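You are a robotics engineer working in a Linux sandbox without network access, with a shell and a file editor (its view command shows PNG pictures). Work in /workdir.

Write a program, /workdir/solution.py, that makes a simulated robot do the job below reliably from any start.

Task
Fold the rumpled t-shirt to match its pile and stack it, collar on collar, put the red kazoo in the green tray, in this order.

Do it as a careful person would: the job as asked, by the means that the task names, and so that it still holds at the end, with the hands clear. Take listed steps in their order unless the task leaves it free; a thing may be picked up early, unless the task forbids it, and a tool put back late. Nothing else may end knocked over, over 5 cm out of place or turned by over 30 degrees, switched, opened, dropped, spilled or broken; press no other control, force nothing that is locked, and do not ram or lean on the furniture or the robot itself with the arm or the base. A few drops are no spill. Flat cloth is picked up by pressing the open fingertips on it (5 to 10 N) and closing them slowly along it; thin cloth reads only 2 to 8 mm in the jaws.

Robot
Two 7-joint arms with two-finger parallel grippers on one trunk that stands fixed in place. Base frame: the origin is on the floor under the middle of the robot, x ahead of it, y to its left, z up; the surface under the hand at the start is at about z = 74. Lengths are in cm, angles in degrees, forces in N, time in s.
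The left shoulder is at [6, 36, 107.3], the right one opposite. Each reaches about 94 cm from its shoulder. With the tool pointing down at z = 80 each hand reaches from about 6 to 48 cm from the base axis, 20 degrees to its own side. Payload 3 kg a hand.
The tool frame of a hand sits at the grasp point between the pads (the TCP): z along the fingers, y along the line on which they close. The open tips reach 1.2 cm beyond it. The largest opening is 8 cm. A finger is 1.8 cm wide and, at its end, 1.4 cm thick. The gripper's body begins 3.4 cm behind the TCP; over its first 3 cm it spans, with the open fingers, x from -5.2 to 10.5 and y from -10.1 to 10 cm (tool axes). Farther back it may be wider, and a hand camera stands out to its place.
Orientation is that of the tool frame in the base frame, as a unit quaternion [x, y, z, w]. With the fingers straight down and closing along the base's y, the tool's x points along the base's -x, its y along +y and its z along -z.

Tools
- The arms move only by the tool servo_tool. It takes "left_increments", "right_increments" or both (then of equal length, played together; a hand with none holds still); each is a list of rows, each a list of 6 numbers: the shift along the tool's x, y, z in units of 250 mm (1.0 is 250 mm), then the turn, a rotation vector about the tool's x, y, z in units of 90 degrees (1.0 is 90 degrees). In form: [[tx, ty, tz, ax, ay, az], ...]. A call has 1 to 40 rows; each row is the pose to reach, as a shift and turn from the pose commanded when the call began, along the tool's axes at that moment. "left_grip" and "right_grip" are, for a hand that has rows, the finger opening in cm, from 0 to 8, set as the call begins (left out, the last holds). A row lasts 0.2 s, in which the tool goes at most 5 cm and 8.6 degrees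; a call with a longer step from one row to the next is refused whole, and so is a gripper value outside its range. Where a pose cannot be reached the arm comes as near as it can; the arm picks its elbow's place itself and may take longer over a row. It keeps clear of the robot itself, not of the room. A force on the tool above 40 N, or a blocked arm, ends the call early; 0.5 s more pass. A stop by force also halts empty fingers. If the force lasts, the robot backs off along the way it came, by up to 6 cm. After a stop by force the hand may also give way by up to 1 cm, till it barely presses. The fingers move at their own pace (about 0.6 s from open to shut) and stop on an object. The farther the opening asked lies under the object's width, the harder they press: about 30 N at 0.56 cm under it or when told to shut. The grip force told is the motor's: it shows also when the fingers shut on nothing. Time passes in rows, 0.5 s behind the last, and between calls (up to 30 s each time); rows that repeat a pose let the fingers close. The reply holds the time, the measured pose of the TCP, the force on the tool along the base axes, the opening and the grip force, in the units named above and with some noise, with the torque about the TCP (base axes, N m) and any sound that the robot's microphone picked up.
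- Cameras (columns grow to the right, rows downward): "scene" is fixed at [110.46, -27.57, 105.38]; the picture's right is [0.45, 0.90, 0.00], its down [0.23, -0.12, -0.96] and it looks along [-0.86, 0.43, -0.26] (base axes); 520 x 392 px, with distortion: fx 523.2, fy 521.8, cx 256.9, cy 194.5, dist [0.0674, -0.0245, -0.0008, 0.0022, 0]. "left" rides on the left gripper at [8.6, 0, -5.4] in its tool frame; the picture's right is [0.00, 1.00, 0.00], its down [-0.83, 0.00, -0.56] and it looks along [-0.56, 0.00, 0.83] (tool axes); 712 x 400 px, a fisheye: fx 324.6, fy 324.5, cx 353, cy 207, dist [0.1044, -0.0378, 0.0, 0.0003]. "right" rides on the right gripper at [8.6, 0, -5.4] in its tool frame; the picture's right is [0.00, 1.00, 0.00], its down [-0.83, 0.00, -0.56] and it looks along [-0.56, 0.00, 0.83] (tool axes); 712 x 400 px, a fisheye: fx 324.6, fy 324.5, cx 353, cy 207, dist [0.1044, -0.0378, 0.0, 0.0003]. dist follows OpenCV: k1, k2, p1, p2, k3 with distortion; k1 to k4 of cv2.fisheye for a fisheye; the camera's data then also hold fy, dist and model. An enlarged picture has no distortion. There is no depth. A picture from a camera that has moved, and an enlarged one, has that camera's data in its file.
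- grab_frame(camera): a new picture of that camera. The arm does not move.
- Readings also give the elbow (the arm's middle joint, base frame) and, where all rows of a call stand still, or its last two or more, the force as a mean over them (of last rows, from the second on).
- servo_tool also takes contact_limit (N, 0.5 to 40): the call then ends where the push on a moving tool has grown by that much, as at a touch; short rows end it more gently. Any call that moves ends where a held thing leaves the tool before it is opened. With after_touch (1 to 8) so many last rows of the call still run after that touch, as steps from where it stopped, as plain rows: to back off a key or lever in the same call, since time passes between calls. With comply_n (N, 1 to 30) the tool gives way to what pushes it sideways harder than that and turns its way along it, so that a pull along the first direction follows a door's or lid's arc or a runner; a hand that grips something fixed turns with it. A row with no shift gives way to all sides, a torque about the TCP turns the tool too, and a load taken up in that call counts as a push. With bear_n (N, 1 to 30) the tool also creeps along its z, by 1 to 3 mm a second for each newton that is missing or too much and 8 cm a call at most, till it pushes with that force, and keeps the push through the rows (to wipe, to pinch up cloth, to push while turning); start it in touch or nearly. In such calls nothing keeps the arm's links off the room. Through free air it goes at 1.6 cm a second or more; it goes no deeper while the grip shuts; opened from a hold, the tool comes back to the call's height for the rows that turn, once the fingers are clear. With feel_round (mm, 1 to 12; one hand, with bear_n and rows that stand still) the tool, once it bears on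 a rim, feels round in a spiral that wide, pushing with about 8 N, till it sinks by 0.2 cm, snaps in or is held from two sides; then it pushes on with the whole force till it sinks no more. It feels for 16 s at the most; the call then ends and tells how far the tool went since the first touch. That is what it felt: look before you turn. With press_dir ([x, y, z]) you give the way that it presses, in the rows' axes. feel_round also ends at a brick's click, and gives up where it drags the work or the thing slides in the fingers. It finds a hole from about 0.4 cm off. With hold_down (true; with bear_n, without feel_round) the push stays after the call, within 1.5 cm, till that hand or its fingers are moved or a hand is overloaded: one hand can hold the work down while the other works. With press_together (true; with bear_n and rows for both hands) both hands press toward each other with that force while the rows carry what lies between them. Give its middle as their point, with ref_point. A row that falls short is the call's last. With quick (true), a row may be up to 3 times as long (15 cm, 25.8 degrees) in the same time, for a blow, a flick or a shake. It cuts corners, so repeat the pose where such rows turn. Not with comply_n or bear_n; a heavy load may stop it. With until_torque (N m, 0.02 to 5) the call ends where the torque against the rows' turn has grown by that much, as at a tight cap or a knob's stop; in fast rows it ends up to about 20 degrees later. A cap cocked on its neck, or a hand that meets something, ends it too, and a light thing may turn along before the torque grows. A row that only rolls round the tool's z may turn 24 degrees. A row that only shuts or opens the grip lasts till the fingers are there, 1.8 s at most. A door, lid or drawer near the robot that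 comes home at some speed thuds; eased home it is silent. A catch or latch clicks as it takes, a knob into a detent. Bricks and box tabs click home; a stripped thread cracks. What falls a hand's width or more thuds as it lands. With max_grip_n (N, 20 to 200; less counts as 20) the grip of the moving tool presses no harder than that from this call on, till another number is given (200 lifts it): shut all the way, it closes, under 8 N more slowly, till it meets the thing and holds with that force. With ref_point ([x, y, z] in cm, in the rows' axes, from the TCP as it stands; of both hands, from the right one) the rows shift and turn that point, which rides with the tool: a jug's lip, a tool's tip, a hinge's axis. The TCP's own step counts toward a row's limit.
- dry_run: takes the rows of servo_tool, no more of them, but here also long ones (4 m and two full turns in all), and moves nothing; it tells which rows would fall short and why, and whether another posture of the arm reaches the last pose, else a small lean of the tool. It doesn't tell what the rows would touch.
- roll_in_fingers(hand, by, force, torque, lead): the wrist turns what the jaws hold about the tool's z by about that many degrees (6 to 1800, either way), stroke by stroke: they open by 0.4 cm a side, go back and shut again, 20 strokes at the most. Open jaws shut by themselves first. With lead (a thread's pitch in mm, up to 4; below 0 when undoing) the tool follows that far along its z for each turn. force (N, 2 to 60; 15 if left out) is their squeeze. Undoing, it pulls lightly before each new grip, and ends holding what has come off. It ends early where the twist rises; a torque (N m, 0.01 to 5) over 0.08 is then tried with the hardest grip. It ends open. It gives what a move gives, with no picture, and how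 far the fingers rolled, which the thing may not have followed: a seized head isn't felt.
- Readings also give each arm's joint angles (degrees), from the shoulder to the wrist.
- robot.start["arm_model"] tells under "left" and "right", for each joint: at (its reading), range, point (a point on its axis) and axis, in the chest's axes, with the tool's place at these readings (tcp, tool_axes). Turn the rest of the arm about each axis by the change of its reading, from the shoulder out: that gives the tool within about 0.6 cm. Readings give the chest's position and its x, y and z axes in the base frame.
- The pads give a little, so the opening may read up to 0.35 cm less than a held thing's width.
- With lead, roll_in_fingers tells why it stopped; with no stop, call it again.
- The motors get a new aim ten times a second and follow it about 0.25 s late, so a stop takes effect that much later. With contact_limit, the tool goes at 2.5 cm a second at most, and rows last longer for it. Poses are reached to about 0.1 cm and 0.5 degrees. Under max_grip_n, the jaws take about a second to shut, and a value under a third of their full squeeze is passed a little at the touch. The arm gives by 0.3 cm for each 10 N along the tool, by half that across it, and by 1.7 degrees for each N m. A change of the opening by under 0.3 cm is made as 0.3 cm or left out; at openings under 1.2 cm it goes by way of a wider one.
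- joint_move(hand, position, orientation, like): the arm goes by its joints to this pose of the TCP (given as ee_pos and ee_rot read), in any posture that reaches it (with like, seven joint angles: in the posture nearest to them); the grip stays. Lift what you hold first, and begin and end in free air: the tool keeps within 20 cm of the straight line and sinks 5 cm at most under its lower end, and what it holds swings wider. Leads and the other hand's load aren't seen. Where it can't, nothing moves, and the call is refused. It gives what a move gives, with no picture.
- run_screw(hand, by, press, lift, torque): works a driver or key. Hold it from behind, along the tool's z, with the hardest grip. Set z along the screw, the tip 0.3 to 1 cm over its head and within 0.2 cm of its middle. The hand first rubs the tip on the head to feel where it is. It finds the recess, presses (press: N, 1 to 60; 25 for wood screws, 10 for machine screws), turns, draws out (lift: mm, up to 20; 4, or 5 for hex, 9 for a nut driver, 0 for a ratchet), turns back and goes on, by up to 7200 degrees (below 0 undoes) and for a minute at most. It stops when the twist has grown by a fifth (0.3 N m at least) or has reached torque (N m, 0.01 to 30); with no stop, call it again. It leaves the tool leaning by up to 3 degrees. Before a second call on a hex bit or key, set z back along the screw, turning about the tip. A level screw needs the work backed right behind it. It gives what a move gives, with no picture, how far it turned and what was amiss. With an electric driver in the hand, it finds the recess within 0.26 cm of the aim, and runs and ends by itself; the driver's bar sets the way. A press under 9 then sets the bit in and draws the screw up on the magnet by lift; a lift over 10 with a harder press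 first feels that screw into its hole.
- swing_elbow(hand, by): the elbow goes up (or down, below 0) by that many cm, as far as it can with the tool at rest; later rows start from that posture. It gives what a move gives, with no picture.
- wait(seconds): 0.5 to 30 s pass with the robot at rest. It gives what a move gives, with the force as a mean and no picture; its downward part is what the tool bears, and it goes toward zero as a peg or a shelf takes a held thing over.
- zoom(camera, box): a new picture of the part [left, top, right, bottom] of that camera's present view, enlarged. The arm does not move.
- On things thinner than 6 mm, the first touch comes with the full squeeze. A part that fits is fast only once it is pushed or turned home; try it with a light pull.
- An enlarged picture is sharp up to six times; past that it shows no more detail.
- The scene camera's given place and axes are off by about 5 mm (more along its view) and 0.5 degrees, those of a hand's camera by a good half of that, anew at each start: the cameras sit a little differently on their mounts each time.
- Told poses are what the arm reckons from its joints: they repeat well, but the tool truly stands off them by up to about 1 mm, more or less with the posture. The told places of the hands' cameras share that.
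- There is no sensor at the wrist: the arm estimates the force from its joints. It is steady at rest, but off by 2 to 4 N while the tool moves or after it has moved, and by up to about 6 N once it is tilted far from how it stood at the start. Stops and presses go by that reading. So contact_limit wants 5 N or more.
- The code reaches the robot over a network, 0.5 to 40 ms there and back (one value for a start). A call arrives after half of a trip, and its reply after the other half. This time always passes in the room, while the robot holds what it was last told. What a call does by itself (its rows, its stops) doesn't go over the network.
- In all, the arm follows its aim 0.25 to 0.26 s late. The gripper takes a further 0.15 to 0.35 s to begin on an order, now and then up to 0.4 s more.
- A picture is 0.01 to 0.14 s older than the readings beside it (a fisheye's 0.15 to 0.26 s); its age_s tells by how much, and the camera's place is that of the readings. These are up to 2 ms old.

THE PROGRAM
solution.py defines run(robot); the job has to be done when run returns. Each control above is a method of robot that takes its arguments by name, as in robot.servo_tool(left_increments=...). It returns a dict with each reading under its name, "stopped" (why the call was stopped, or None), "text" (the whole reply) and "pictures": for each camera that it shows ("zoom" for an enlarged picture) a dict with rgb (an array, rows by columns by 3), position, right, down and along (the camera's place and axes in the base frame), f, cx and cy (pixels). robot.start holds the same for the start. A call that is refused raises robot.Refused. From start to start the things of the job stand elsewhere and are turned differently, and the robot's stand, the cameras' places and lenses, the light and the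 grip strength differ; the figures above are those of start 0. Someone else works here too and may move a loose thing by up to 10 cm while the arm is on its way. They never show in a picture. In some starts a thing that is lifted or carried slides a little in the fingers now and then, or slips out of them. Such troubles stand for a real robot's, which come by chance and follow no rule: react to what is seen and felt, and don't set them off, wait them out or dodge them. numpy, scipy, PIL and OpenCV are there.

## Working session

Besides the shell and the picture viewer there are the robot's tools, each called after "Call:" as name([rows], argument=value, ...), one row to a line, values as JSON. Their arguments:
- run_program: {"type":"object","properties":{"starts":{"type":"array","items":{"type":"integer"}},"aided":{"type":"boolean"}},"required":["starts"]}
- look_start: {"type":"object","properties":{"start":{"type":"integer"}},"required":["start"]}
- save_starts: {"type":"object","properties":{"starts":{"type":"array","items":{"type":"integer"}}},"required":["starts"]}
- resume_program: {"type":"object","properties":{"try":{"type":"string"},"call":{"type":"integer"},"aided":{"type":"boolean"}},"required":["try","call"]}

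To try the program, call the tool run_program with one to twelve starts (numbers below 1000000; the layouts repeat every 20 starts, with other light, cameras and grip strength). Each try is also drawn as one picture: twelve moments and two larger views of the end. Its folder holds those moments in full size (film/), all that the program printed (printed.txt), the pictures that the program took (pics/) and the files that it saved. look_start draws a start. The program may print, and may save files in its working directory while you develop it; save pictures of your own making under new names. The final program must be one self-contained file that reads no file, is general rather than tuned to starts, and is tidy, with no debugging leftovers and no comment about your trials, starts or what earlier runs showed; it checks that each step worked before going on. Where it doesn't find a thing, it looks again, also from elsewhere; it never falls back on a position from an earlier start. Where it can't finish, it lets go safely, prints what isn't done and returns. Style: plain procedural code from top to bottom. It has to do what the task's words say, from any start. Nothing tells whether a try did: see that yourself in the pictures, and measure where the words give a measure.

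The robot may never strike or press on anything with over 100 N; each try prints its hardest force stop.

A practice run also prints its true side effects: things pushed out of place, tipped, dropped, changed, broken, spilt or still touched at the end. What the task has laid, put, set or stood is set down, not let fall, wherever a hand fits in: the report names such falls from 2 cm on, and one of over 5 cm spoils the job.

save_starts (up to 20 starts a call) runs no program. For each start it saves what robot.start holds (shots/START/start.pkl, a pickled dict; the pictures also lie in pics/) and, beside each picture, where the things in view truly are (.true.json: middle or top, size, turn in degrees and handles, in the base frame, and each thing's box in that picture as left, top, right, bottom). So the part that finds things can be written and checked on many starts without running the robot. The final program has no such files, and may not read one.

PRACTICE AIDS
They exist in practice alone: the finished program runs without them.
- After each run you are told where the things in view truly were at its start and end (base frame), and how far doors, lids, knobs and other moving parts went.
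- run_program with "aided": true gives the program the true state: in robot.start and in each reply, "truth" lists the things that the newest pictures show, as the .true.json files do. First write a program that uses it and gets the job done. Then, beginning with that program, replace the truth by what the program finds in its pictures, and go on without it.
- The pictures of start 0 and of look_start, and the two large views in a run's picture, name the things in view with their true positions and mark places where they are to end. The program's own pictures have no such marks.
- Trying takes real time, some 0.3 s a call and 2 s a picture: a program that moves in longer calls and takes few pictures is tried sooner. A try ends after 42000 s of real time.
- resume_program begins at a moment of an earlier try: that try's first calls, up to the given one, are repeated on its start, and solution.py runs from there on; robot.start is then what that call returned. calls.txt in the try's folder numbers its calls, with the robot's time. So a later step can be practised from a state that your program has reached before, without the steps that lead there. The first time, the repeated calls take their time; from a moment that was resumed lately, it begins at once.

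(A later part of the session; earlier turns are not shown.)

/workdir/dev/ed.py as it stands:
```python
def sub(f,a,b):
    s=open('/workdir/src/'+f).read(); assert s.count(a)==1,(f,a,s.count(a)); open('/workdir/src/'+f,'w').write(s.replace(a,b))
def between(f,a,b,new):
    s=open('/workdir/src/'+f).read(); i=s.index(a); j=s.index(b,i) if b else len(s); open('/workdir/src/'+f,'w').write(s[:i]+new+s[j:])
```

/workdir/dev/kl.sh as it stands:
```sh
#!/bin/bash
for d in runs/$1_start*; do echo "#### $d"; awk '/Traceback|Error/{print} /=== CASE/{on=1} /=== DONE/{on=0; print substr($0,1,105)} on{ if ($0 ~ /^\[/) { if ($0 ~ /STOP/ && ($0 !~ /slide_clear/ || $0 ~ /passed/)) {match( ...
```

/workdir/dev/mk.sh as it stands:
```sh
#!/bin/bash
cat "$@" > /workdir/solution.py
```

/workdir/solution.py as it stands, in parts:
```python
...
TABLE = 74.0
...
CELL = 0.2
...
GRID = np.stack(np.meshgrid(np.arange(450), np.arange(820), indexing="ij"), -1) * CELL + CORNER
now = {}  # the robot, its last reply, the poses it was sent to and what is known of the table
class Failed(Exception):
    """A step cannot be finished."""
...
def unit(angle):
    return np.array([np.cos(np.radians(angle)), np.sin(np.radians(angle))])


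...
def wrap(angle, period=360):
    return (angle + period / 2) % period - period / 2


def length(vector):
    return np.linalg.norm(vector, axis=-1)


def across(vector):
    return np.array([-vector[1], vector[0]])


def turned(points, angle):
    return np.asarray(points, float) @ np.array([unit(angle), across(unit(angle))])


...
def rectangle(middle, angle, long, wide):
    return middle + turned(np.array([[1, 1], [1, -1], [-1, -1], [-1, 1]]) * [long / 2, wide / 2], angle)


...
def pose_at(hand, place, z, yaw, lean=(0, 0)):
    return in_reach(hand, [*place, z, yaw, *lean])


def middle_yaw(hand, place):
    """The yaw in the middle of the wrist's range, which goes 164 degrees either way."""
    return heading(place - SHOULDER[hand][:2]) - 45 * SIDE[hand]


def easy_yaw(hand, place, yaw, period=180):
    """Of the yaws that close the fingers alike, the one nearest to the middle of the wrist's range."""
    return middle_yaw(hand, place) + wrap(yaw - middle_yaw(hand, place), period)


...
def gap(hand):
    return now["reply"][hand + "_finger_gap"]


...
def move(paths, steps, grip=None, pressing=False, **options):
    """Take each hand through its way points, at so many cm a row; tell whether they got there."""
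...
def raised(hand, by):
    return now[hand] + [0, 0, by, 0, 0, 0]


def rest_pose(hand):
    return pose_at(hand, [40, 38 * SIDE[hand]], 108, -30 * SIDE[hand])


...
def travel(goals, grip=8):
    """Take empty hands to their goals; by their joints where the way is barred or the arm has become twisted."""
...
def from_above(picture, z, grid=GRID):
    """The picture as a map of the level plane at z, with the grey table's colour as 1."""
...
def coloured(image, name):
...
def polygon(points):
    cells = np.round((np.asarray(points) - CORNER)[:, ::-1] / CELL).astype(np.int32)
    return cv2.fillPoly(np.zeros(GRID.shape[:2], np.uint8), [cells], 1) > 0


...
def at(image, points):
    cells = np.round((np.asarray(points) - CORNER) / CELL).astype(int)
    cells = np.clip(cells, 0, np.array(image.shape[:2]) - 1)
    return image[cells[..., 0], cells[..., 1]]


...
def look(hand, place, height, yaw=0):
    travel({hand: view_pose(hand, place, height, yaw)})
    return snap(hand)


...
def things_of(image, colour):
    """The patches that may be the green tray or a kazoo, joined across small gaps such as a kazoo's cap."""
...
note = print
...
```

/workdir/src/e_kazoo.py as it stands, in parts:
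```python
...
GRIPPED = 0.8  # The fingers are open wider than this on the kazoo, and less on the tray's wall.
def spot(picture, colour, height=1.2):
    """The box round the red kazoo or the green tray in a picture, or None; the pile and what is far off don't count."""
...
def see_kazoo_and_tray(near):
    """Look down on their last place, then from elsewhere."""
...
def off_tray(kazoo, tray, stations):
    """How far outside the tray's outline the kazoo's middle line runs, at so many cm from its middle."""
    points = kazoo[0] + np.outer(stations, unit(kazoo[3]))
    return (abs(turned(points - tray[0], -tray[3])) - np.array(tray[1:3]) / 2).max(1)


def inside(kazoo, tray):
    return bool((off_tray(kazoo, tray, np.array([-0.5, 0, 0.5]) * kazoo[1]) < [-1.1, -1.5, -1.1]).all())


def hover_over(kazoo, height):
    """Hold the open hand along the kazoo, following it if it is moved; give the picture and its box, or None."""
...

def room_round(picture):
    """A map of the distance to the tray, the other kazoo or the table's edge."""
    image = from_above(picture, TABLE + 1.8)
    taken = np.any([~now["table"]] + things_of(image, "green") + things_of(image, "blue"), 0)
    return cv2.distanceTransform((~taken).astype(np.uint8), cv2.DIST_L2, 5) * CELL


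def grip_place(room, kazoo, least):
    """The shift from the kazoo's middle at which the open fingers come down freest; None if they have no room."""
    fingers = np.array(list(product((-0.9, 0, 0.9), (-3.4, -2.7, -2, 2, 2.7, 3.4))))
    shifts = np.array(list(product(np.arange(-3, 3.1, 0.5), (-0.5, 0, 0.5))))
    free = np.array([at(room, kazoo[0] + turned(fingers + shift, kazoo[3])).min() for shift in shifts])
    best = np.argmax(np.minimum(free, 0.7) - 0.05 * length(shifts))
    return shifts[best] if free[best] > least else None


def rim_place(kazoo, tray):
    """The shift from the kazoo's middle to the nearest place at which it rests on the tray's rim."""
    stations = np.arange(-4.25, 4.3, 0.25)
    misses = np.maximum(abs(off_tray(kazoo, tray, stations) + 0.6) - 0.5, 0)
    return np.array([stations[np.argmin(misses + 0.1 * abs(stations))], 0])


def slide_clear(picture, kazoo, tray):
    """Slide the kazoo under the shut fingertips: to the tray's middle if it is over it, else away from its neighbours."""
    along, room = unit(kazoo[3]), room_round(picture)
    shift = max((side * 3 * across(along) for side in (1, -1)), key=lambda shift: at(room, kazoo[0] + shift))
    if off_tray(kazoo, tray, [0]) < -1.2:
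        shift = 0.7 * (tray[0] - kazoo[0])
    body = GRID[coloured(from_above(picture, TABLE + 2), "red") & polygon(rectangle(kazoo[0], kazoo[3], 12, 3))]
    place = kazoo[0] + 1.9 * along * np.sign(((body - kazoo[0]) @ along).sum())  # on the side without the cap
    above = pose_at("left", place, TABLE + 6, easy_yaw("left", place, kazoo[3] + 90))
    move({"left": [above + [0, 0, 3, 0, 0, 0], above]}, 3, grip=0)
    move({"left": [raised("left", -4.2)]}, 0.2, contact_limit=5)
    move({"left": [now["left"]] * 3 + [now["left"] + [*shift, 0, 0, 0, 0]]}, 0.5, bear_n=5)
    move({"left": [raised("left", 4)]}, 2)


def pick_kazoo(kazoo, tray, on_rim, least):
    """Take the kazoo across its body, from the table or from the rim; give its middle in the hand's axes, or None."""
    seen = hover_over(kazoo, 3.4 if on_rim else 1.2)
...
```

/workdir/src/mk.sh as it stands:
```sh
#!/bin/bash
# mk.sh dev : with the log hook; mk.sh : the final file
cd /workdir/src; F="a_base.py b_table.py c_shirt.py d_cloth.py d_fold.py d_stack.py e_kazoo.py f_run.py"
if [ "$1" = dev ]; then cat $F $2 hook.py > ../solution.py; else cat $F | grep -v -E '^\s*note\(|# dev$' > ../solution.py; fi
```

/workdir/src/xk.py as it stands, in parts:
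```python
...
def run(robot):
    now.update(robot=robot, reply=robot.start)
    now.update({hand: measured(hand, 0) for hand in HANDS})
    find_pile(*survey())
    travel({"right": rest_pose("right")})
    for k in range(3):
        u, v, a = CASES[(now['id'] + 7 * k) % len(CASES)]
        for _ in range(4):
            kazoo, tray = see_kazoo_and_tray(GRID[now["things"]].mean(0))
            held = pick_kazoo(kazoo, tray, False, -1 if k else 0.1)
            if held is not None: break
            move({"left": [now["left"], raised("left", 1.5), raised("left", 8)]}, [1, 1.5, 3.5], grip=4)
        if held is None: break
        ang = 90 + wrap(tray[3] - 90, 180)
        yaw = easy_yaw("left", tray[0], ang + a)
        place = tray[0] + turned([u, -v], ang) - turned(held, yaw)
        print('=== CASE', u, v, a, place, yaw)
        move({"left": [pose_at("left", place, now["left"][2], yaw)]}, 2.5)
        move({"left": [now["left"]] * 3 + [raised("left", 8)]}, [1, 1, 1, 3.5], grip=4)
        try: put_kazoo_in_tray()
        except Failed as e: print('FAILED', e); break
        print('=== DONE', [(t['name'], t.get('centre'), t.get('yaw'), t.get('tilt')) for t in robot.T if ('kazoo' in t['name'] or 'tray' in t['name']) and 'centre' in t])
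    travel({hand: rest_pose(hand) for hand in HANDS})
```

```bash
cd /workdir; sed -n '/=== CASE/,/=== DONE/p' runs/019_start2/log.txt | sed -e 's/ real[0-9]* cpu[0-9.]*//' -e 's/<put_kazoo_in_tray//' -e 's/ J\[.*E\[[-0-9,]*\]//' | grep -v PIC | cut -c1-200 | head -60; echo; sed -n '/=== CASE 10/,/=== DONE/p' runs/019_start1/log.txt | sed -e 's/ real[0-9]* cpu[0-9.]*//' -e 's/<put_kazoo_in_tray//' -e 's/ J\[.*E\[[-0-9,]*\]//' | grep -v PIC | cut -c1-200 | head -40
```

```text
=== CASE 1 6.9 0 [52.57120376  7.43210625] -84.28941202163693
[23] t36.8 n5  l[52.6,7.4,80.0] e[0.0,-0.0,0.0] F[-0.4,-0.8,0.3] g2.18/26.9  
[24] t38.9 n6  l[52.6,7.4,88.0] e[-0.0,-0.0,0.0] F[-1.0,0.8,-0.7] g3.99/0.0  
[25] t40.3 n4 put_kazoo_in_tray r[40.1,-38.0,108.0] e[0.1,-0.0,0.0] F[1.4,-0.2,0.5] g7.99/0.1  
[26] t42.4 n8 look<see_kazoo_and_tray l[54.9,6.2,105.2] e[-0.0,0.0,-0.0] F[-0.6,-0.8,0.9] g7.99/0.0  
  true [('red k', [53.1, 8.4, 75.3], 94.0, 0), ('green', [45.8, 5.9, 75.2], -84.0, 0), ('blue ', [68.5, 4.3, 75.3], -120.0, 0)]
  seen [53.2  8.2] [11.3  2.3 92.5] [45.8  5.7] [16.9 11.8 95.7] [1.4 1.8 2.1]
[28] t45.5 n8 hover_over<pick_kazoo l[53.2,8.2,89.0] e[-0.0,-0.0,0.0] F[-0.2,-1.5,0.2] g3.99/0.1  
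  true [('red k', [53.1, 8.4, 75.3], 94.0, 0), ('green', [45.8, 5.9, 75.2], -84.0, 0), ('blue ', [68.5, 4.3, 75.3], -120.0, 0)]
  kazoo (array([53.08361053,  7.7803278 ]), 11.244540214538574, 2.3358232975006104, np.float64(-84.80555248260501)) False None
[30] t49.4 n14 slide_clear<pick_kazoo l[53.2,5.9,80.0] e[-0.1,-0.0,0.0] F[-1.4,-0.5,0.7] g0.0/21.0  
[31] t54.1 n21 slide_clear<pick_kazoo l[53.2,5.9,75.8] e[-0.1,0.0,0.0] F[-0.3,-0.4,2.2] g0.0/21.1  
[32] t56.5 n9 slide_clear<pick_kazoo l[56.1,6.1,75.2] e[-0.1,-0.0,-0.6] F[-6.3,-0.2,6.3] g0.0/20.6  
[33] t57.5 n2 slide_clear<pick_kazoo l[56.2,6.2,79.0] e[0.1,0.0,-0.2] F[-0.8,-0.2,-0.6] g0.0/21.4  
[34] t59.5 n4 put_kazoo_in_tray l[56.2,6.2,87.0] e[0.1,0.0,-0.3] F[-0.8,0.1,-0.2] g3.99/0.1  
[35] t61.0 n5 look<see_kazoo_and_tray l[50.8,5.7,105.0] e[-0.0,-0.0,-0.2] F[-0.8,-0.3,0.5] g7.99/0.1  
  true [('red k', [60.0, 2.8, 75.3], 105.0, 0), ('green', [45.8, 5.9, 75.2], -84.0, 0), ('blue ', [68.5, 4.3, 75.3], -120.0, 0)]
  seen [60.   2.6] [ 11.3   2.6 105.9] [45.9  5.8] [16.8 11.7 95.7] [8.9 7.9 6.9]
[37] t63.8 n7 hover_over<pick_kazoo l[60.0,2.6,88.8] e[0.0,0.0,-0.2] F[-1.0,-0.7,-1.0] g3.99/0.1  
  true [('red k', [60.0, 2.8, 75.3], 105.0, 0), ('blue ', [68.5, 4.3, 75.3], -120.0, 0), ('green', [45.8, 5.9, 75.2], -84.0, 0)]
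  kazoo (array([60.09412003,  2.32352972]), 11.447680473327637, 2.376847505569458, np.float64(-75.96383380889894)) False [0. 0.]
[39] t65.4 n3 pick_kazoo l[60.2,2.4,79.9] e[0.1,0.0,-0.3] F[-1.0,0.7,0.8] g3.99/0.2  
[40] t68.4 n12 pick_kazoo l[60.2,2.3,75.4] e[0.1,0.0,-0.2] F[-1.1,-1.0,1.8] g3.99/0.0  
[41] t69.7 n2 pick_kazoo l[60.2,2.3,75.5] e[0.1,0.0,-0.2] F[-0.7,-1.1,2.0] g2.18/26.4  
[42] t71.0 n4 pick_kazoo l[60.2,2.4,79.8] e[0.1,0.0,-0.2] F[-0.7,0.0,-0.2] g1.98/27.3  
[43] t72.8 n6 set_kazoo_down l[45.9,5.8,79.7] e[0.1,0.0,-0.3] F[-0.4,0.0,-0.7] g1.98/27.5  
[44] t74.7 n10 set_kazoo_down l[46.0,5.8,77.8] e[0.1,0.0,1.8] F[-1.7,0.3,-0.6] g1.95/27.0 ["stopped in row 7 (left hand): the force on the tool changed by as much as was asked; the commanded pose now 
[45] t75.6 n2 set_kazoo_down l[45.9,5.8,80.8] e[-0.1,0.0,-0.0] F[-0.5,-0.4,-0.3] g1.95/27.3  
[46] t77.3 n6 look<set_kazoo_down r[50.9,-20.2,109.2] e[0.0,-0.0,0.0] F[1.0,-1.8,0.4] g7.99/0.1  
  true [('red k', [46.0, 6.3, 78.9], 95.0, 2), ('green', [39.4, 6.3, 75.2], -87.0, 0), ('blue ', [68.5, 4.3, 75.3], -120.0, 0)]
[48] t79.3 n6 set_kazoo_down r[40.0,-38.0,108.0] e[-0.0,0.0,-0.0] F[0.5,0.7,-1.0] g7.99/0.1  
[49] t80.4 n3 set_kazoo_down l[41.9,2.5,80.9] e[-0.0,0.0,0.1] F[-1.4,0.5,1.2] g1.95/26.8  
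[50] t82.4 n12 set_kazoo_down l[41.9,2.5,78.9] e[-0.0,0.0,2.8] F[-0.7,-0.3,1.4] g1.91/27.0 ["stopped in row 7 (left hand): the force on the tool changed by as much as was asked; the commanded pose now
[51] t83.3 n2 set_kazoo_down l[41.9,2.5,81.8] e[-0.0,0.0,-0.0] F[-1.2,-0.4,-0.4] g1.91/26.9  
[52] t85.1 n6 look<set_kazoo_down r[46.9,-23.5,109.1] e[-0.0,0.0,-0.1] F[-0.1,0.0,-0.4] g7.99/0.1  
  true [('red k', [41.9, 2.8, 80.0], 89.0, 12), ('green', [39.5, 6.1, 75.2], -87.0, 0), ('blue ', [68.5, 4.3, 75.3], -120.0, 0)]
[54] t87.0 n6 set_kazoo_down r[39.9,-37.9,108.0] e[-0.1,0.1,0.0] F[-0.5,-1.2,0.4] g7.99/0.0  
[55] t87.7 n1 set_kazoo_down l[42.0,1.2,81.9] e[-0.0,0.1,-0.0] F[-1.7,1.4,0.4] g1.91/26.6  
[56] t90.1 n15 set_kazoo_down l[42.1,1.1,79.1] e[0.1,-0.0,3.0] F[0.4,-0.5,1.4] g1.91/27.1 ["stopped in row 9 (left hand): the force on the tool changed by as much as was asked; the commanded pose now 
[57] t91.1 n2 set_kazoo_down l[42.0,1.2,82.0] e[-0.1,0.1,-0.1] F[-1.1,0.3,-0.4] g1.91/26.7  
[58] t92.8 n6 look<set_kazoo_down r[46.9,-24.8,109.0] e[-0.2,0.1,-0.2] F[0.3,-1.9,-0.5] g7.99/0.1  
  true [('red k', [42.0, 1.4, 80.2], 89.0, 14), ('green', [39.5, 6.0, 75.2], -87.0, 0), ('blue ', [68.5, 4.3, 75.3], -120.0, 0)]
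[60] t94.7 n6 set_kazoo_down r[39.9,-38.0,108.0] e[-0.1,0.0,-0.0] F[0.5,-0.7,0.1] g7.99/0.0  
[61] t97.2 n13 set_kazoo_down l[42.0,1.0,79.1] e[-0.0,-0.0,2.0] F[-1.6,-0.9,0.1] g1.91/27.2 ["stopped in row 10 (left hand): the force on the tool changed by as much as was asked; the commanded pose n
[62] t99.0 n4 put_kazoo_in_tray l[42.0,1.2,87.0] e[-0.1,0.1,-0.0] F[0.1,-0.3,0.3] g3.99/0.0  
[63] t101.1 n8 look<see_kazoo_and_tray l[50.7,5.9,105.2] e[-0.2,0.1,0.0] F[0.3,-0.5,-1.3] g7.99/0.1  
  true [('red k', [42.1, 1.4, 77.2], 89.0, 14), ('green', [39.5, 6.0, 75.2], -87.0, 0), ('blue ', [68.5, 4.3, 75.3], -120.0, 0)]
  seen [41.9  0.7] [11.8  2.2 90. ] [41.9  6. ] [16.8  7.  90. ] [ 2.8 -3.1 -3.5]
[65] t104.2 n8 hover_over<pick_kazoo l[41.8,0.7,89.0] e[-0.1,0.0,0.0] F[-0.5,-0.6,-0.7] g3.99/0.0  
  true [('red k', [42.1, 1.4, 77.2], 89.0, 14), ('green', [39.5, 6.0, 75.2], -87.0, 0), ('blue ', [68.5, 4.3, 75.3], -120.0, 0)]
  kazoo (array([42.12207413,  0.96482778]), 7.690012454986572, 2.341883659362793, np.float64(-94.76365661621095)) True [2.25 0.  ]
[67] t105.5 n3 pick_kazoo l[41.9,-1.2,82.4] e[-0.1,0.1,-0.0] F[-0.4,-1.1,0.4] g3.99/0.0  
[68] t108.4 n12 pick_kazoo l[41.9,-1.3,77.9] e[-0.0,-0.0,-0.0] F[-0.5,-1.4,0.3] g3.99/0.1  
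[69] t110.3 n2 pick_kazoo l[42.0,-1.3,77.9] e[0.0,0.0,-0.0] F[-0.7,-1.3,0.3] g2.24/26.5  
[70] t111.7 n4 pick_kazoo l[41.9,-1.2,82.2] e[-0.0,0.1,-0.0] F[-1.5,0.1,-0.2] g2.24/27.0  
[71] t112.8 n3 set_kazoo_down l[41.9,3.8,82.3] e[-0.0,0.1,0.0] F[-0.3,-1.1,0.4] g2.24/27.3  
[72] t117.0 n16 set_kazoo_down l[41.8,3.8,76.2] e[-0.1,0.1,0.1] F[-1.4,-0.2,1.5] g2.21/27.5 ["stopped in row 16 (left hand): the force on the tool changed by as much as was asked; the commanded pose n
[73] t118.7 n4 put_kazoo_in_tray l[41.8,3.8,84.2] e[-0.0,0.0,-0.0] F[-0.4,0.0,-0.1] g4.03/0.0  
[74] t120.9 n8 look<see_kazoo_and_tray l[46.9,6.0,105.2] e[-0.0,-0.0,0.0] F[-0.7,0.3,-0.2] g7.99/0.0  
  true [('red k', [42.4, 6.4, 75.8], 93.0, 0), ('green', [40.3, 6.3, 75.2], -85.0, 0), ('blue ', [68.5, 4.3, 75.3], -120.0, 0)]

=== CASE 10 0 5 [33.3813414  30.86850473] -63.962476730346665
[65] t106.6 n5  l[33.3,30.9,80.0] e[-0.1,0.0,0.0] F[0.7,-1.8,-2.1] g2.14/22.3 ['stops so far: 1, the hardest at 40 N'] 
[66] t108.7 n6  l[33.4,30.9,87.9] e[-0.0,0.1,-0.0] F[-1.2,-1.2,-0.6] g4.04/0.0 ['stops so far: 1, the hardest at 40 N'] 
[67] t110.1 n4 put_kazoo_in_tray r[40.0,-38.0,108.0] e[-0.0,-0.0,-0.0] F[-1.9,1.0,0.3] g8.0/0.0 ['stops so far: 1, the hardest at 40 N'] 
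[68] t112.0 n7 look<see_kazoo_and_tray l[45.4,22.0,105.2] e[-0.0,0.1,0.0] F[0.1,-2.5,-0.7] g8.0/0.1 ['stops so far: 1, the hardest at 40 N'] 
  true [('red k', [33.1, 31.8, 76.9], -86.0, 17), ('green', [36.3, 21.1, 75.2], -69.0, 0), ('blue ', [59.9, 18.5, 75.3], -98.0, 0)]
  seen [32.9 32.3] [10.6  2.6 90. ] [36.3 21.3] [ 17.1  11.9 111.4] [-2.   2.9  7.9]
[70] t115.1 n8 hover_over<pick_kazoo l[32.8,32.3,89.0] e[-0.1,0.0,-0.0] F[1.4,0.2,-1.1] g4.0/0.0 ['stops so far: 1, the hardest at 40 N'] 
  true [('red k', [33.1, 31.8, 76.9], -86.0, 17), ('green', [36.3, 21.1, 75.2], -69.0, 0), ('blue ', [59.9, 18.5, 75.3], -98.0, 0)]
  kazoo (array([33.40000153, 31.5       ]), 12.19999885559082, 2.0, np.float64(-90.0)) True [2.25 0.  ]
[72] t116.6 n3 pick_kazoo l[33.3,29.2,82.4] e[-0.1,-0.0,-0.0] F[1.8,-1.9,0.1] g4.0/0.0 ['stops so far: 1, the hardest at 40 N'] 
[73] t119.8 n12 pick_kazoo l[33.4,29.3,78.1] e[-0.0,0.0,0.1] F[0.3,0.6,0.9] g4.0/0.0 ['stops so far: 1, the hardest at 40 N', "stopped in row 12 (left hand): the force on the tool changed by as much a
[74] t121.2 n2 pick_kazoo l[33.4,29.3,78.1] e[0.0,0.0,0.0] F[-0.1,0.6,0.3] g1.99/22.5 ['stops so far: 1, the hardest at 40 N'] 
[75] t122.5 n4 pick_kazoo l[33.4,29.2,82.4] e[-0.0,-0.1,-0.0] F[-1.2,-0.5,-0.2] g0.0/16.7 ['stops so far: 1, the hardest at 40 N', 'stopped in row 4 (left hand): the held thing left the tool; the comm
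[76] t124.8 n5 put_kazoo_in_tray l[33.4,29.3,90.4] e[0.0,0.1,0.1] F[2.2,-2.4,-0.4] g4.0/0.0 ['stops so far: 1, the hardest at 40 N'] 
[77] t127.0 n8 look<see_kazoo_and_tray l[41.3,21.3,105.2] e[-0.0,0.0,0.0] F[2.2,-1.3,-0.8] g8.0/0.1 ['stops so far: 1, the hardest at 40 N'] 
  true [('red k', [29.1, 33.1, 75.1], -92.0, 88), ('green', [36.3, 21.0, 75.2], -69.0, 0), ('blue ', [59.9, 18.5, 75.3], -98.0, 0)]
  seen [29.6 33.6] [11.6  2.  90. ] [36.4 21.3] [ 17.1  11.9 111. ] [-0.   5.4 10.8]
[79] t130.1 n8 hover_over<pick_kazoo l[29.6,33.6,88.9] e[-0.1,0.0,-0.1] F[-0.2,-2.3,-0.4] g4.0/0.1 ['stops so far: 1, the hardest at 40 N'] 
  true [('red k', [29.1, 33.1, 75.1], -92.0, 88), ('green', [36.3, 21.0, 75.2], -69.0, 0), ('blue ', [59.9, 18.5, 75.3], -98.0, 0)]
  kazoo (array([29.79999924, 33.        ]), 11.599998474121094, 2.0, np.float64(-90.0)) False None
[81] t133.9 n13 slide_clear<pick_kazoo l[29.8,34.9,80.0] e[0.0,-0.0,-0.0] F[1.3,-0.5,-0.2] g0.0/17.6 ['stops so far: 1, the hardest at 40 N'] 
[82] t137.1 n21 slide_clear<pick_kazoo l[29.9,34.9,77.8] e[0.1,0.0,2.0] F[0.7,-1.0,-0.5] g0.0/17.6 ['stops so far: 1, the hardest at 40 N', "stopped in row 13 (left hand): the force on the tool change
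[83] t139.4 n9 slide_clear<pick_kazoo l[32.5,34.9,77.0] e[-0.3,-0.0,-0.8] F[-0.4,-1.8,0.1] g0.0/17.2 ['stops so far: 1, the hardest at 40 N'] 
[84] t140.4 n2 slide_clear<pick_kazoo l[32.6,34.9,81.0] e[0.0,0.1,0.0] F[-0.3,0.6,-1.4] g0.0/17.4 ['stops so far: 1, the hardest at 40 N'] 
[85] t142.9 n4 put_kazoo_in_tray l[32.6,34.8,89.1] e[0.1,-0.0,0.1] F[0.7,-1.0,-1.8] g4.0/0.1 ['stops so far: 1, the hardest at 40 N'] 
[86] t145.4 n6 look<see_kazoo_and_tray l[41.5,21.2,105.2] e[0.0,-0.1,-0.0] F[1.8,-1.7,1.6] g8.0/0.0 ['stops so far: 1, the hardest at 40 N'] 
  true [('red k', [28.9, 33.1, 75.1], -89.0, 88), ('green', [36.3, 21.0, 75.2], -69.0, 0), ('blue ', [59.9, 18.5, 75.3], -98.0, 0)]
  seen [29.4 33.6] [11.6  2.  90. ] [36.4 21.3] [ 17.   11.8 111.4] [ 0.2  5.6 11. ]
[88] t148.4 n8 hover_over<pick_kazoo l[29.4,33.6,89.0] e[0.0,-0.0,0.0] F[0.7,-3.2,-1.8] g4.0/0.0 ['stops so far: 1, the hardest at 40 N'] 
  true [('red k', [28.9, 33.1, 75.1], -89.0, 88), ('green', [36.3, 21.0, 75.2], -69.0, 0), ('blue ', [59.9, 18.5, 75.3], -98.0, 0)]
  kazoo (array([29.71897697, 32.99781036]), 11.62818431854248, 1.9452359676361084, np.float64(-88.45185160636903)) False None
[90] t152.3 n14 slide_clear<pick_kazoo l[29.6,35.0,80.0] e[-0.0,0.1,0.0] F[0.9,-1.5,-1.4] g0.0/17.7 ['stops so far: 1, the hardest at 40 N'] 
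[91] t155.6 n21 slide_clear<pick_kazoo l[29.7,35.0,77.8] e[0.1,0.1,2.0] F[1.0,1.0,0.1] g0.0/17.1 ['stops so far: 1, the hardest at 40 N', "stopped in row 13 (left hand): the force on the tool changed 
[92] t157.9 n9 slide_clear<pick_kazoo l[32.4,35.1,77.0] e[-0.3,-0.0,-0.8] F[-0.2,0.2,0.0] g0.0/17.5 ['stops so far: 1, the hardest at 40 N'] 
[93] t158.9 n2 slide_clear<pick_kazoo l[32.4,35.1,81.0] e[-0.1,0.0,-0.0] F[0.4,0.1,-0.8] g0.0/17.1 ['stops so far: 1, the hardest at 40 N'] 
[94] t160.8 n4 put_kazoo_in_tray l[32.3,35.0,89.0] e[-0.1,-0.0,0.0] F[-0.2,-3.1,-2.0] g4.0/0.1 ['stops so far: 1, the hardest at 40 N'] 
[95] t162.6 n6 look<see_kazoo_and_tray l[41.5,21.1,105.2] e[-0.0,-0.1,0.0] F[-0.2,-0.7,0.5] g8.0/0.0 ['stops so far: 1, the hardest at 40 N'] 
  true [('red k', [28.8, 33.0, 75.1], -85.0, 88), ('green', [36.3, 21.0, 75.2], -69.0, 0), ('blue ', [59.9, 18.5, 75.3], -98.0, 0)]
  seen [29.3 33.6] [11.7  2.1 95.3] [36.4 21.2] [ 17.   11.9 111. ] [-0.   5.6 11.2]
```

```bash
cd /workdir; cat > /tmp/e5.py <<'E'
exec(open('/workdir/dev/ed.py').read())
between('e_kazoo.py','def room_round',None,'''def room_round(picture):
    """A map of the distance to the tray or the other kazoo."""
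    image = from_above(picture, TABLE + 1.8)
    taken = np.any([np.zeros_like(now["table"])] + things_of(image, "green") + things_of(image, "blue"), 0)
    return np.minimum(cv2.distanceTransform((~taken).astype(np.uint8), cv2.DIST_L2, 5) * CELL, 20)


def table_grip(room, kazoo):
    """The widest opening for which the fingers have room, and their shift from the kazoo's middle; or None."""
    shifts = np.array(list(product(np.arange(-3, 3.1, 0.5), (-0.5, 0, 0.5))))
    for width, least in ((5.4, 0.7), (4.6, 0.5), (4.0, 0.1)):
        fingers = np.array([[x, side * (width / 2 + y)] for x in (-0.9, 0, 0.9) for y in (0, 0.7, 1.4) for side in (1, -1)])
        free = np.array([at(room, kazoo[0] + turned(fingers + shift, kazoo[3])).min() for shift in shifts])
        best = np.argmax(np.minimum(free, 0.8) - 0.05 * length(shifts))
        if free[best] > least and (width == 4.0 or length(shifts[best]) < 1.2):
            return width, shifts[best]
    return None


def rim_grip(kazoo, tray):
    """An opening, and the shift from the kazoo's middle to the nearest place at which it rests on the rim."""
    stations = np.arange(-4.25, 4.3, 0.25)
    misses = np.maximum(abs(off_tray(kazoo, tray, stations) + 0.6) - 0.5, 0)
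    return 5.0, np.array([stations[np.argmin(misses + 0.1 * abs(stations))], 0])


def slide_clear(picture, kazoo, tray):
    """Slide the kazoo under the shut fingertips: to the tray's middle if it is over it, else to where there is room."""
    along, room = unit(kazoo[3]), np.minimum(room_round(picture), now["inside"])
    shift = max((side * 3 * across(along) for side in (1, -1)), key=lambda shift: at(room, kazoo[0] + shift))
    if off_tray(kazoo, tray, [0]) < -1.2:
        shift = 0.7 * (tray[0] - kazoo[0])
    body = GRID[coloured(from_above(picture, TABLE + 2), "red") & polygon(rectangle(kazoo[0], kazoo[3], 12, 3))]
    place = kazoo[0] + 1.9 * along * np.sign(((body - kazoo[0]) @ along).sum())  # on the side without the cap
    above = pose_at("left", place, TABLE + 6, easy_yaw("left", place, kazoo[3] + 90))
    move({"left": [raised("left", TABLE + 10 - now["left"][2])]}, 3)
    move({"left": [above + [0, 0, 3, 0, 0, 0], above]}, 3, grip=0)
    if not move({"left": [raised("left", -4.2)]}, 0.2, contact_limit=5):
        move({"left": [now["left"]] * 3 + [now["left"] + [*shift, 0, 0, 0, 0]]}, 0.5, bear_n=5)
    move({"left": [raised("left", 4)]}, 2)


def pick_kazoo(kazoo, tray, on_rim):
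    """Grip the kazoo across its body, on the table or on the rim; give its middle in the hand's axes, or None."""
    seen = hover_over(kazoo, 3.4 if on_rim else 1.2)
    if seen is None:
        return None
    picture, kazoo = seen
    grip = rim_grip(kazoo, tray) if on_rim else table_grip(room_round(picture), kazoo)
    note("  kazoo", kazoo, on_rim, grip)
    if grip:
        width, shift = grip
        low = pose_at("left", kazoo[0] + turned(shift, kazoo[3]), TABLE + (3.95 if on_rim else 1.65), kazoo[3])
        if move({"left": [low + [0, 0, 4.5, 0, 0, 0]]}, 3, grip=width):
            move({"left": [low]}, 0.4, contact_limit=8)
        if now["left"][2] < low[2] + 0.7:
            move({"left": [now["left"]] * 2}, 1, grip=0, max_grip_n=25)
            return np.array([-shift[0], 0]) if gap("left") > GRIPPED else None
    if not on_rim:
        slide_clear(picture, kazoo, tray)
    return None


def carry_kazoo(held, tray, height):
    """Carry the kazoo over the tray and along it, higher once it has slid in the fingers; tell whether it is held."""
    yaw = now["left"][3] + wrap(tray[3] - now["left"][3], 180)
    if abs(yaw - middle_yaw("left", tray[0])) > 150:
        yaw = easy_yaw("left", tray[0], yaw)
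    width, start = gap("left"), raised("left", height - now["left"][2])
    for pose in [start, *np.linspace(start, pose_at("left", tray[0] - turned(held, yaw), height, yaw), 4)]:
        lift = 1.8 if abs(gap("left") - width) > 0.12 else 0
        move({"left": [pose + [0, 0, lift, 0, 0, 0]]}, 2)
        if gap("left") < GRIPPED:
            return False
    return True


def set_kazoo_down(held, tray):
    """Lower the kazoo until it rests on the tray's floor; if it touches early, follow a tray that has been moved."""
    height = now["left"][2] + 5.2
    for _ in range(3):
        if not carry_kazoo(held, tray, height):
            return
        move({"left": [raised("left", TABLE + 2.1 - now["left"][2])]}, 0.4, contact_limit=6)
        if now["left"][2] < TABLE + 3.0 or gap("left") < GRIPPED:
            return
        before, tray = tray, spot(look("right", tray[0] - [0, 26], 44), "green") or tray
        travel({"right": rest_pose("right")})
        if length(tray[0] - before[0]) < 2.5:
            return


def put_kazoo_in_tray():
    """Put the kazoo in the tray, taking it up again from wherever it lands if it slips."""
    near, on_rim = GRID[now["things"]].mean(0), False
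    travel({"right": rest_pose("right")})
    for _ in range(10):
        kazoo, tray = see_kazoo_and_tray(near)
        note("  seen", np.round(kazoo[0], 1), np.round(kazoo[1:], 1), np.round(tray[0], 1), np.round(tray[1:], 1), off_tray(kazoo, tray, np.array([-0.5, 0, 0.5]) * kazoo[1]).round(1))
        near = tray[0]
        if inside(kazoo, tray):
            return
        on_rim = not on_rim and off_tray(kazoo, tray, np.linspace(-0.45, 0.45, 9) * kazoo[1]).min() < -0.2
        held = pick_kazoo(kazoo, tray, on_rim)
        if held is not None:
            set_kazoo_down(held, tray)
        move({"left": [now["left"], raised("left", 1.5), raised("left", 8)]}, [1, 1.5, 3.5], grip=4.6)
    raise Failed("the red kazoo could not be put in the green tray")
''')
s=open('/workdir/src/xk.py').read()
s=s.replace("            held = pick_kazoo(kazoo, tray, False, -1 if k else 0.1)","""            keep = table_grip
            if k: globals()['table_grip'] = lambda *a: (4.0, np.zeros(2))
            held = pick_kazoo(kazoo, tray, False); globals()['table_grip'] = keep""")
s=s.replace("        ang = 90 +","        move({'left': [raised('left', 4.8)]}, 1.5)\n        ang = 90 +").replace("7 * k","5 * k + 1")
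open('/workdir/src/xk.py','w').write(s)
E
python3 /tmp/e5.py; src/mk.sh dev xk.py; python3 -c "import ast;ast.parse(open('/workdir/solution.py').read())"; sed -i 's|n=split($0,a,/\\) /); print "     ->", a\[n\]|match($0,/(True\|False).*/); print "     ->", substr($0,RSTART)|' dev/kl.sh
```

```text
(no output)
```

Call:
run_program(starts=[1,2,4,6,7,12,13,15,17,19], aided=true)

```text
start 1: the program ran to its end; ended at 205 s after 132 calls; force stops 2, the hardest at 40 N; side effects: none; picture: runs/020_start1/film.png
truly, at the start (base frame, cm): orange t-shirt middle [52.5, -18.2, 76.7], its own corners (two of the hem, then the upper outer ends) [[51.8, -19.0, 74.1], [57.2, -16.9, 74.1], [61.0, -15.5, 74.2], [43.8, -21.3, 74.1]], the middle of its top edge [62.8, -20.9, 74.3], 24% lying open; red kazoo middle [51.0, 24.7, 75.3], turned -112.0 degrees; green tray top [37.0, 21.3, 74.5], turned -69.0 degrees; blue kazoo middle [59.9, 18.5, 75.3], turned -98.0 degrees; green tray middle [37.0, 21.3, 75.2], turned -69.0 degrees
truly, at the end (base frame, cm): orange t-shirt middle [52.5, -18.2, 76.7], its own corners (two of the hem, then the upper outer ends) [[51.8, -19.0, 74.1], [57.2, -16.9, 74.1], [61.0, -15.5, 74.2], [43.8, -21.3, 74.1]], the middle of its top edge [62.8, -20.9, 74.3], 24% lying open; red kazoo middle [36.9, 21.7, 75.8], turned 112.0 degrees; green tray top [37.2, 21.2, 74.5], turned -71.0 degrees; folded orange t-shirt middle [45.9, -57.4, 77.9], turned -116.0 degrees; green tray middle [37.2, 21.2, 75.2], turned -71.0 degrees; folded orange t-shirt middle [46.2, -58.2, 75.8], turned -118.0 degrees; shirt board middle [46.4, -58.0, 74.4], turned -117.0 degrees; blue kazoo middle [59.9, 18.5, 75.3], turned -98.0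 degrees

start 2: the program ran to its end; ended at 111 s after 73 calls; force stops 0; side effects: none; picture: runs/020_start2/film.png
truly, at the start (base frame, cm): orange t-shirt middle [64.8, -31.0, 76.7], its own corners (two of the hem, then the upper outer ends) [[64.9, -30.0, 74.1], [61.8, -34.9, 74.1], [59.5, -38.2, 74.2], [70.0, -23.4, 74.1]], the middle of its top edge [54.9, -34.9, 74.3], 24% lying open; red kazoo middle [59.6, 5.9, 75.3], turned 67.0 degrees; green tray top [45.9, 5.9, 74.5], turned -84.0 degrees; blue kazoo middle [68.5, 4.3, 75.3], turned -120.0 degrees; green tray middle [45.9, 5.9, 75.2], turned -84.0 degrees; folded orange t-shirt middle [56.7, -72.4, 77.9], turned -105.0 degrees; folded orange t-shirt middle [57.2, -73.1, 75.8], turned -107.0 degrees; shirt board middle [57.3, -72.9, 74.4], turned -106.0 degrees
truly, at the end (base frame, cm): orange t-shirt middle [64.8, -31.0, 76.7], its own corners (two of the hem, then the upper outer ends) [[64.9, -30.0, 74.1], [61.8, -34.9, 74.1], [59.5, -38.2, 74.2], [70.0, -23.4, 74.1]], the middle of its top edge [54.9, -34.9, 74.3], 24% lying open; red kazoo middle [46.6, 6.0, 75.8], turned 93.0 degrees; green tray top [46.7, 5.9, 74.5], turned -84.0 degrees

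start 4: the program ran to its end; ended at 145 s after 91 calls; force stops 0; side effects: none; picture: runs/020_start4/film.png
truly, at the start (base frame, cm): orange t-shirt middle [55.0, -11.1, 76.7], its own corners (two of the hem, then the upper outer ends) [[55.2, -10.1, 74.1], [51.5, -14.6, 74.1], [48.9, -17.7, 74.2], [60.9, -4.1, 74.1]], the middle of its top edge [44.6, -13.9, 74.3], 24% lying open; red kazoo middle [48.5, 29.0, 75.3], turned 107.0 degrees; green tray top [35.1, 20.1, 74.5], turned -92.0 degrees; blue kazoo middle [56.3, 23.6, 75.3], turned -109.0 degrees; green tray middle [35.1, 20.1, 75.2], turned -92.0 degrees; folded orange t-shirt middle [49.3, -48.8, 77.9], turned -56.0 degrees; folded orange t-shirt middle [50.1, -48.9, 75.8], turned -59.0 degrees; shirt board middle [50.0, -48.7, 74.4], turned -58.0 degrees
truly, at the end (base frame, cm): orange t-shirt middle [55.0, -11.1, 76.7], its own corners (two of the hem, then the upper outer ends) [[55.2, -10.1, 74.1], [51.5, -14.6, 74.1], [48.9, -17.7, 74.2], [60.9, -4.1, 74.1]], the middle of its top edge [44.6, -13.9, 74.3], 24% lying open; red kazoo middle [35.3, 19.6, 75.8], turned 90.0 degrees; green tray top [35.3, 20.2, 74.5], turned -92.0 degrees; folded orange t-shirt middle [49.3, -48.8, 77.9], turned -56.0 degrees; folded orange t-shirt middle [50.1, -48.9, 75.8], turned -59.0 degrees; shirt board middle [50.0, -48.7, 74.4], turned -58.0 degrees; green tray middle [35.3, 20.2, 75.2], turned -92.0 degrees; blue kazoo middle [56.3, 23.6, 75.3], turned -109.0 degrees

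start 6: the program ran to its end; ended at 139 s after 87 calls; force stops 0; side effects: none; picture: runs/020_start6/film.png
truly, at the start (base frame, cm): orange t-shirt middle [58.1, -6.9, 76.8], its own corners (two of the hem, then the upper outer ends) [[52.4, -3.6, 74.2], [53.2, -12.8, 74.2], [55.5, -16.1, 74.1], [55.8, 2.2, 74.1]], the middle of its top edge [67.3, -11.3, 74.2], 21% lying open; red kazoo middle [55.2, 25.4, 75.3], turned -68.0 degrees; green tray top [40.5, 25.1, 74.5], turned -94.0 degrees; green tray middle [40.5, 25.1, 75.2], turned -94.0 degrees; folded orange t-shirt middle [56.6, -37.9, 77.9], turned -74.0 degrees; blue kazoo middle [63.6, 31.3, 75.3], turned -79.0 degrees; folded orange t-shirt middle [57.3, -38.3, 75.8], turned -76.0 degrees; shirt board middle [57.3, -38.1, 74.4], turned -75.0 degrees
truly, at the end (base frame, cm): orange t-shirt middle [58.1, -6.9, 76.8], its own corners (two of the hem, then the upper outer ends) [[52.4, -3.6, 74.2], [53.2, -12.8, 74.2], [55.5, -16.1, 74.1], [55.8, 2.2, 74.1]], the middle of its top edge [67.3, -11.3, 74.2], 21% lying open; red kazoo middle [41.7, 24.4, 75.6], turned 88.0 degrees; green tray top [41.4, 24.5, 74.5], turned -94.0 degrees; folded orange t-shirt middle [56.6, -37.9, 77.9], turned -74.0 degrees; green tray middle [41.4, 24.5, 75.2], turned -94.0 degrees; folded orange t-shirt middle [57.3, -38.3, 75.8], turned -76.0 degrees; shirt board middle [57.3, -38.1, 74.4], turned -75.0 degrees; blue kazoo middle [63.6, 31.3, 75.3], turned -79.0 degrees

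start 7: the program ran to its end; ended at 113 s after 74 calls; force stops 0; side effects: red kazoo was let fall 4 cm into its place; picture: runs/020_start7/film.png
truly, at the start (base frame, cm): orange t-shirt middle [53.3, -16.7, 76.8], its own corners (two of the hem, then the upper outer ends) [[48.4, -12.3, 74.2], [47.2, -21.4, 74.2], [48.7, -25.1, 74.1], [53.0, -7.4, 74.1]], the middle of its top edge [61.3, -23.0, 74.2], 20% lying open; red kazoo middle [50.5, 21.0, 75.3], turned -90.0 degrees; green tray top [40.0, 15.1, 74.5], turned -76.0 degrees; blue kazoo middle [57.1, 16.9, 75.3], turned -97.0 degrees; green tray middle [40.0, 15.1, 75.2], turned -76.0 degrees; folded orange t-shirt middle [46.6, -49.6, 77.9], turned -58.0 degrees; folded orange t-shirt middle [47.4, -49.7, 75.8], turned -61.0 degrees; shirt board middle [47.4, -49.5, 74.4], turned -59.0 degrees
truly, at the end (base frame, cm): orange t-shirt middle [53.3, -16.7, 76.8], its own corners (two of the hem, then the upper outer ends) [[48.4, -12.3, 74.2], [47.2, -21.4, 74.2], [48.7, -25.1, 74.1], [53.0, -7.4, 74.1]], the middle of its top edge [61.3, -23.0, 74.2], 20% lying open; red kazoo middle [42.2, 15.6, 75.8], turned 118.0 degrees; green tray top [41.1, 15.2, 74.5], turned -76.0 degrees; folded orange t-shirt middle [46.6, -49.6, 77.9], turned -58.0 degrees; folded orange t-shirt middle [47.4, -49.7, 75.8], turned -61.0 degrees; shirt board middle [47.4, -49.5, 74.4], turned -59.0 degrees; green tray middle [41.1, 15.2, 75.2], turned -76.0 degrees; blue kazoo middle [57.1, 16.9, 75.3], turned -97.0 degrees

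start 12: the program ran to its end; ended at 155 s after 92 calls; force stops 0; side effects: red kazoo was let fall 5 cm into its place; picture: runs/020_start12/film.png
truly, at the start (base frame, cm): orange t-shirt middle [53.0, -12.2, 76.8], its own corners (two of the hem, then the upper outer ends) [[46.6, -10.8, 74.2], [50.1, -19.3, 74.2], [53.3, -21.8, 74.1], [48.0, -4.3, 74.1]], the middle of its top edge [63.1, -13.5, 74.2], 20% lying open; red kazoo middle [49.2, 29.0, 75.3], turned -106.0 degrees; green tray top [36.6, 25.6, 74.5], turned -90.0 degrees; blue kazoo middle [58.7, 22.9, 75.3], turned -81.0 degrees; green tray middle [36.6, 25.6, 75.2], turned -90.0 degrees; folded orange t-shirt middle [46.7, -53.0, 77.9], turned -122.0 degrees; folded orange t-shirt middle [46.9, -53.8, 75.8], turned -125.0 degrees; shirt board middle [47.1, -53.6, 74.4], turned -124.0 degrees
truly, at the end (base frame, cm): orange t-shirt middle [53.0, -12.2, 76.8], its own corners (two of the hem, then the upper outer ends) [[46.6, -10.8, 74.2], [50.1, -19.3, 74.2], [53.3, -21.8, 74.1], [48.0, -4.3, 74.1]], the middle of its top edge [63.1, -13.5, 74.2], 20% lying open; red kazoo middle [37.3, 26.0, 75.6], turned -74.0 degrees; green tray top [37.3, 25.6, 74.5], turned -90.0 degrees; folded orange t-shirt middle [46.7, -53.0, 77.9], turned -122.0 degrees; green tray middle [37.3, 25.6, 75.2], turned -90.0 degrees; folded orange t-shirt middle [46.9, -53.8, 75.8], turned -125.0 degrees; shirt board middle [47.1, -53.6, 74.4], turned -124.0 degrees; blue kazoo middle [58.9, 22.9, 75.3], turned -83.0 degrees

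start 13: the program ran to its end; ended at 135 s after 86 calls; force stops 0; side effects: none; picture: runs/020_start13/film.png
truly, at the start (base frame, cm): orange t-shirt middle [60.6, -18.1, 76.7], its own corners (two of the hem, then the upper outer ends) [[61.7, -18.0, 74.1], [56.3, -15.7, 74.1], [52.6, -14.0, 74.2], [69.0, -21.9, 74.1]], the middle of its top edge [55.1, -8.9, 74.3], 24% lying open; red kazoo middle [54.1, 19.2, 75.3], turned -84.0 degrees; green tray top [42.9, 15.6, 74.5], turned -74.0 degrees; blue kazoo middle [64.3, 18.8, 75.3], turned -86.0 degrees; folded orange t-shirt middle [52.2, -52.2, 77.9], turned -52.0 degrees; folded orange t-shirt middle [53.0, -52.3, 75.8], turned -55.0 degrees; green tray middle [42.9, 15.6, 75.2], turned -74.0 degrees; shirt board middle [53.0, -52.1, 74.4], turned -53.0 degrees
truly, at the end (base frame, cm): orange t-shirt middle [60.6, -18.1, 76.7], its own corners (two of the hem, then the upper outer ends) [[61.7, -18.0, 74.1], [56.3, -15.7, 74.1], [52.6, -14.0, 74.2], [69.0, -21.9, 74.1]], the middle of its top edge [55.1, -8.9, 74.3], 24% lying open; red kazoo middle [42.9, 15.7, 75.6], turned -74.0 degrees; green tray top [43.0, 15.6, 74.5], turned -74.0 degrees; folded orange t-shirt middle [52.2, -52.2, 77.9], turned -52.0 degrees; folded orange t-shirt middle [53.0, -52.3, 75.8], turned -55.0 degrees; shirt board middle [53.0, -52.1, 74.4], turned -53.0 degrees; green tray middle [43.0, 15.6, 75.2], turned -74.0 degrees

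start 15: the program ran to its end; ended at 199 s after 119 calls; force stops 1, the hardest at 40 N; side effects: none; picture: runs/020_start15/film.png
truly, at the start (base frame, cm): orange t-shirt middle [48.3, -13.3, 76.8], its own corners (two of the hem, then the upper outer ends) [[44.7, -18.8, 74.2], [53.9, -18.7, 74.2], [57.3, -16.6, 74.1], [39.1, -15.0, 74.1]], the middle of its top edge [53.4, -4.5, 74.2], 20% lying open; red kazoo middle [46.0, 25.6, 75.3], turned -96.0 degrees; green tray top [33.9, 25.2, 74.5], turned -109.0 degrees; blue kazoo middle [54.8, 25.2, 75.3], turned -92.0 degrees; green tray middle [33.9, 25.2, 75.2], turned -109.0 degrees
truly, at the end (base frame, cm): orange t-shirt middle [48.3, -13.3, 76.8], its own corners (two of the hem, then the upper outer ends) [[44.7, -18.8, 74.2], [53.9, -18.7, 74.2], [57.3, -16.6, 74.1], [39.1, -15.0, 74.1]], the middle of its top edge [53.4, -4.5, 74.2], 20% lying open; red kazoo middle [33.3, 26.0, 75.6], turned -85.0 degrees; green tray top [33.9, 25.2, 74.5], turned -108.0 degrees; folded orange t-shirt middle [44.3, -50.9, 77.9], turned -83.0 degrees; folded orange t-shirt middle [44.9, -51.3, 75.8], turned -85.0 degrees; green tray middle [33.9, 25.2, 75.2], turned -108.0 degrees; shirt board middle [45.0, -51.1, 74.4], turned -84.0 degrees; blue kazoo middle [54.8, 25.2, 75.3], turned -91.0 degrees

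start 17: the program ran to its end; ended at 174 s after 104 calls; force stops 0; side effects: none; picture: runs/020_start17/film.png
truly, at the start (base frame, cm): orange t-shirt middle [53.0, -12.1, 76.8], its own corners (two of the hem, then the upper outer ends) [[46.6, -10.7, 74.2], [49.9, -19.2, 74.2], [53.1, -21.8, 74.1], [48.2, -4.2, 74.1]], the middle of its top edge [63.0, -13.8, 74.2], 20% lying open; red kazoo middle [49.3, 25.0, 75.3], turned -95.0 degrees; green tray top [37.0, 20.0, 74.5], turned -110.0 degrees; blue kazoo middle [58.3, 23.7, 75.3], turned -116.0 degrees; green tray middle [37.0, 20.0, 75.2], turned -110.0 degrees; folded orange t-shirt middle [46.6, -54.1, 77.9], turned -70.0 degrees
truly, at the end (base frame, cm): orange t-shirt middle [53.0, -12.1, 76.8], its own corners (two of the hem, then the upper outer ends) [[46.6, -10.7, 74.2], [49.9, -19.2, 74.2], [53.1, -21.8, 74.1], [48.2, -4.2, 74.1]], the middle of its top edge [63.0, -13.8, 74.2], 20% lying open; red kazoo middle [37.4, 20.0, 75.6], turned -111.0 degrees; green tray top [37.5, 20.1, 74.5], turned -110.0 degrees; folded orange t-shirt middle [46.6, -54.1, 77.9], turned -70.0 degrees; folded orange t-shirt middle [47.3, -54.4, 75.8], turned -73.0 degrees; green tray middle [37.5, 20.1, 75.2], turned -110.0 degrees; shirt board middle [47.3, -54.2, 74.4], turned -71.0 degrees; blue kazoo middle [58.3, 23.7, 75.3], turned -116.0 degrees

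start 19: the program ran to its end; ended at 155 s after 100 calls; force stops 0; side effects: none; picture: runs/020_start19/film.png
truly, at the start (base frame, cm): orange t-shirt middle [58.3, -16.0, 76.7], its own corners (two of the hem, then the upper outer ends) [[57.5, -15.3, 74.1], [59.7, -20.7, 74.1], [61.0, -24.5, 74.2], [55.1, -7.4, 74.1]], the middle of its top edge [55.7, -26.4, 74.3], 24% lying open; red kazoo middle [56.6, 22.0, 75.3], turned 110.0 degrees; green tray top [43.6, 17.3, 74.5], turned -73.0 degrees; green tray middle [43.6, 17.3, 75.2], turned -73.0 degrees; blue kazoo middle [64.7, 21.5, 75.3], turned -101.0 degrees; folded orange t-shirt middle [52.8, -48.6, 77.9], turned -70.0 degrees; folded orange t-shirt middle [53.6, -48.9, 75.8], turned -72.0 degrees; shirt board middle [53.6, -48.7, 74.4], turned -71.0 degrees
truly, at the end (base frame, cm): orange t-shirt middle [58.3, -16.0, 76.7], its own corners (two of the hem, then the upper outer ends) [[57.5, -15.3, 74.1], [59.7, -20.7, 74.1], [61.0, -24.5, 74.2], [55.1, -7.4, 74.1]], the middle of its top edge [55.7, -26.4, 74.3], 24% lying open; red kazoo middle [43.0, 15.9, 75.9], turned 107.0 degrees; green tray top [43.2, 16.9, 74.5], turned -73.0 degrees; folded orange t-shirt middle [52.8, -48.6, 77.9], turned -70.0 degrees; folded orange t-shirt middle [53.6, -48.9, 75.8], turned -72.0 degrees; shirt board middle [53.6, -48.7, 74.4], turned -71.0 degrees; green tray middle [43.2, 16.9, 75.2], turned -73.0 degrees; blue kazoo middle [64.7, 21.5, 75.3], turned -101.0 degrees
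```

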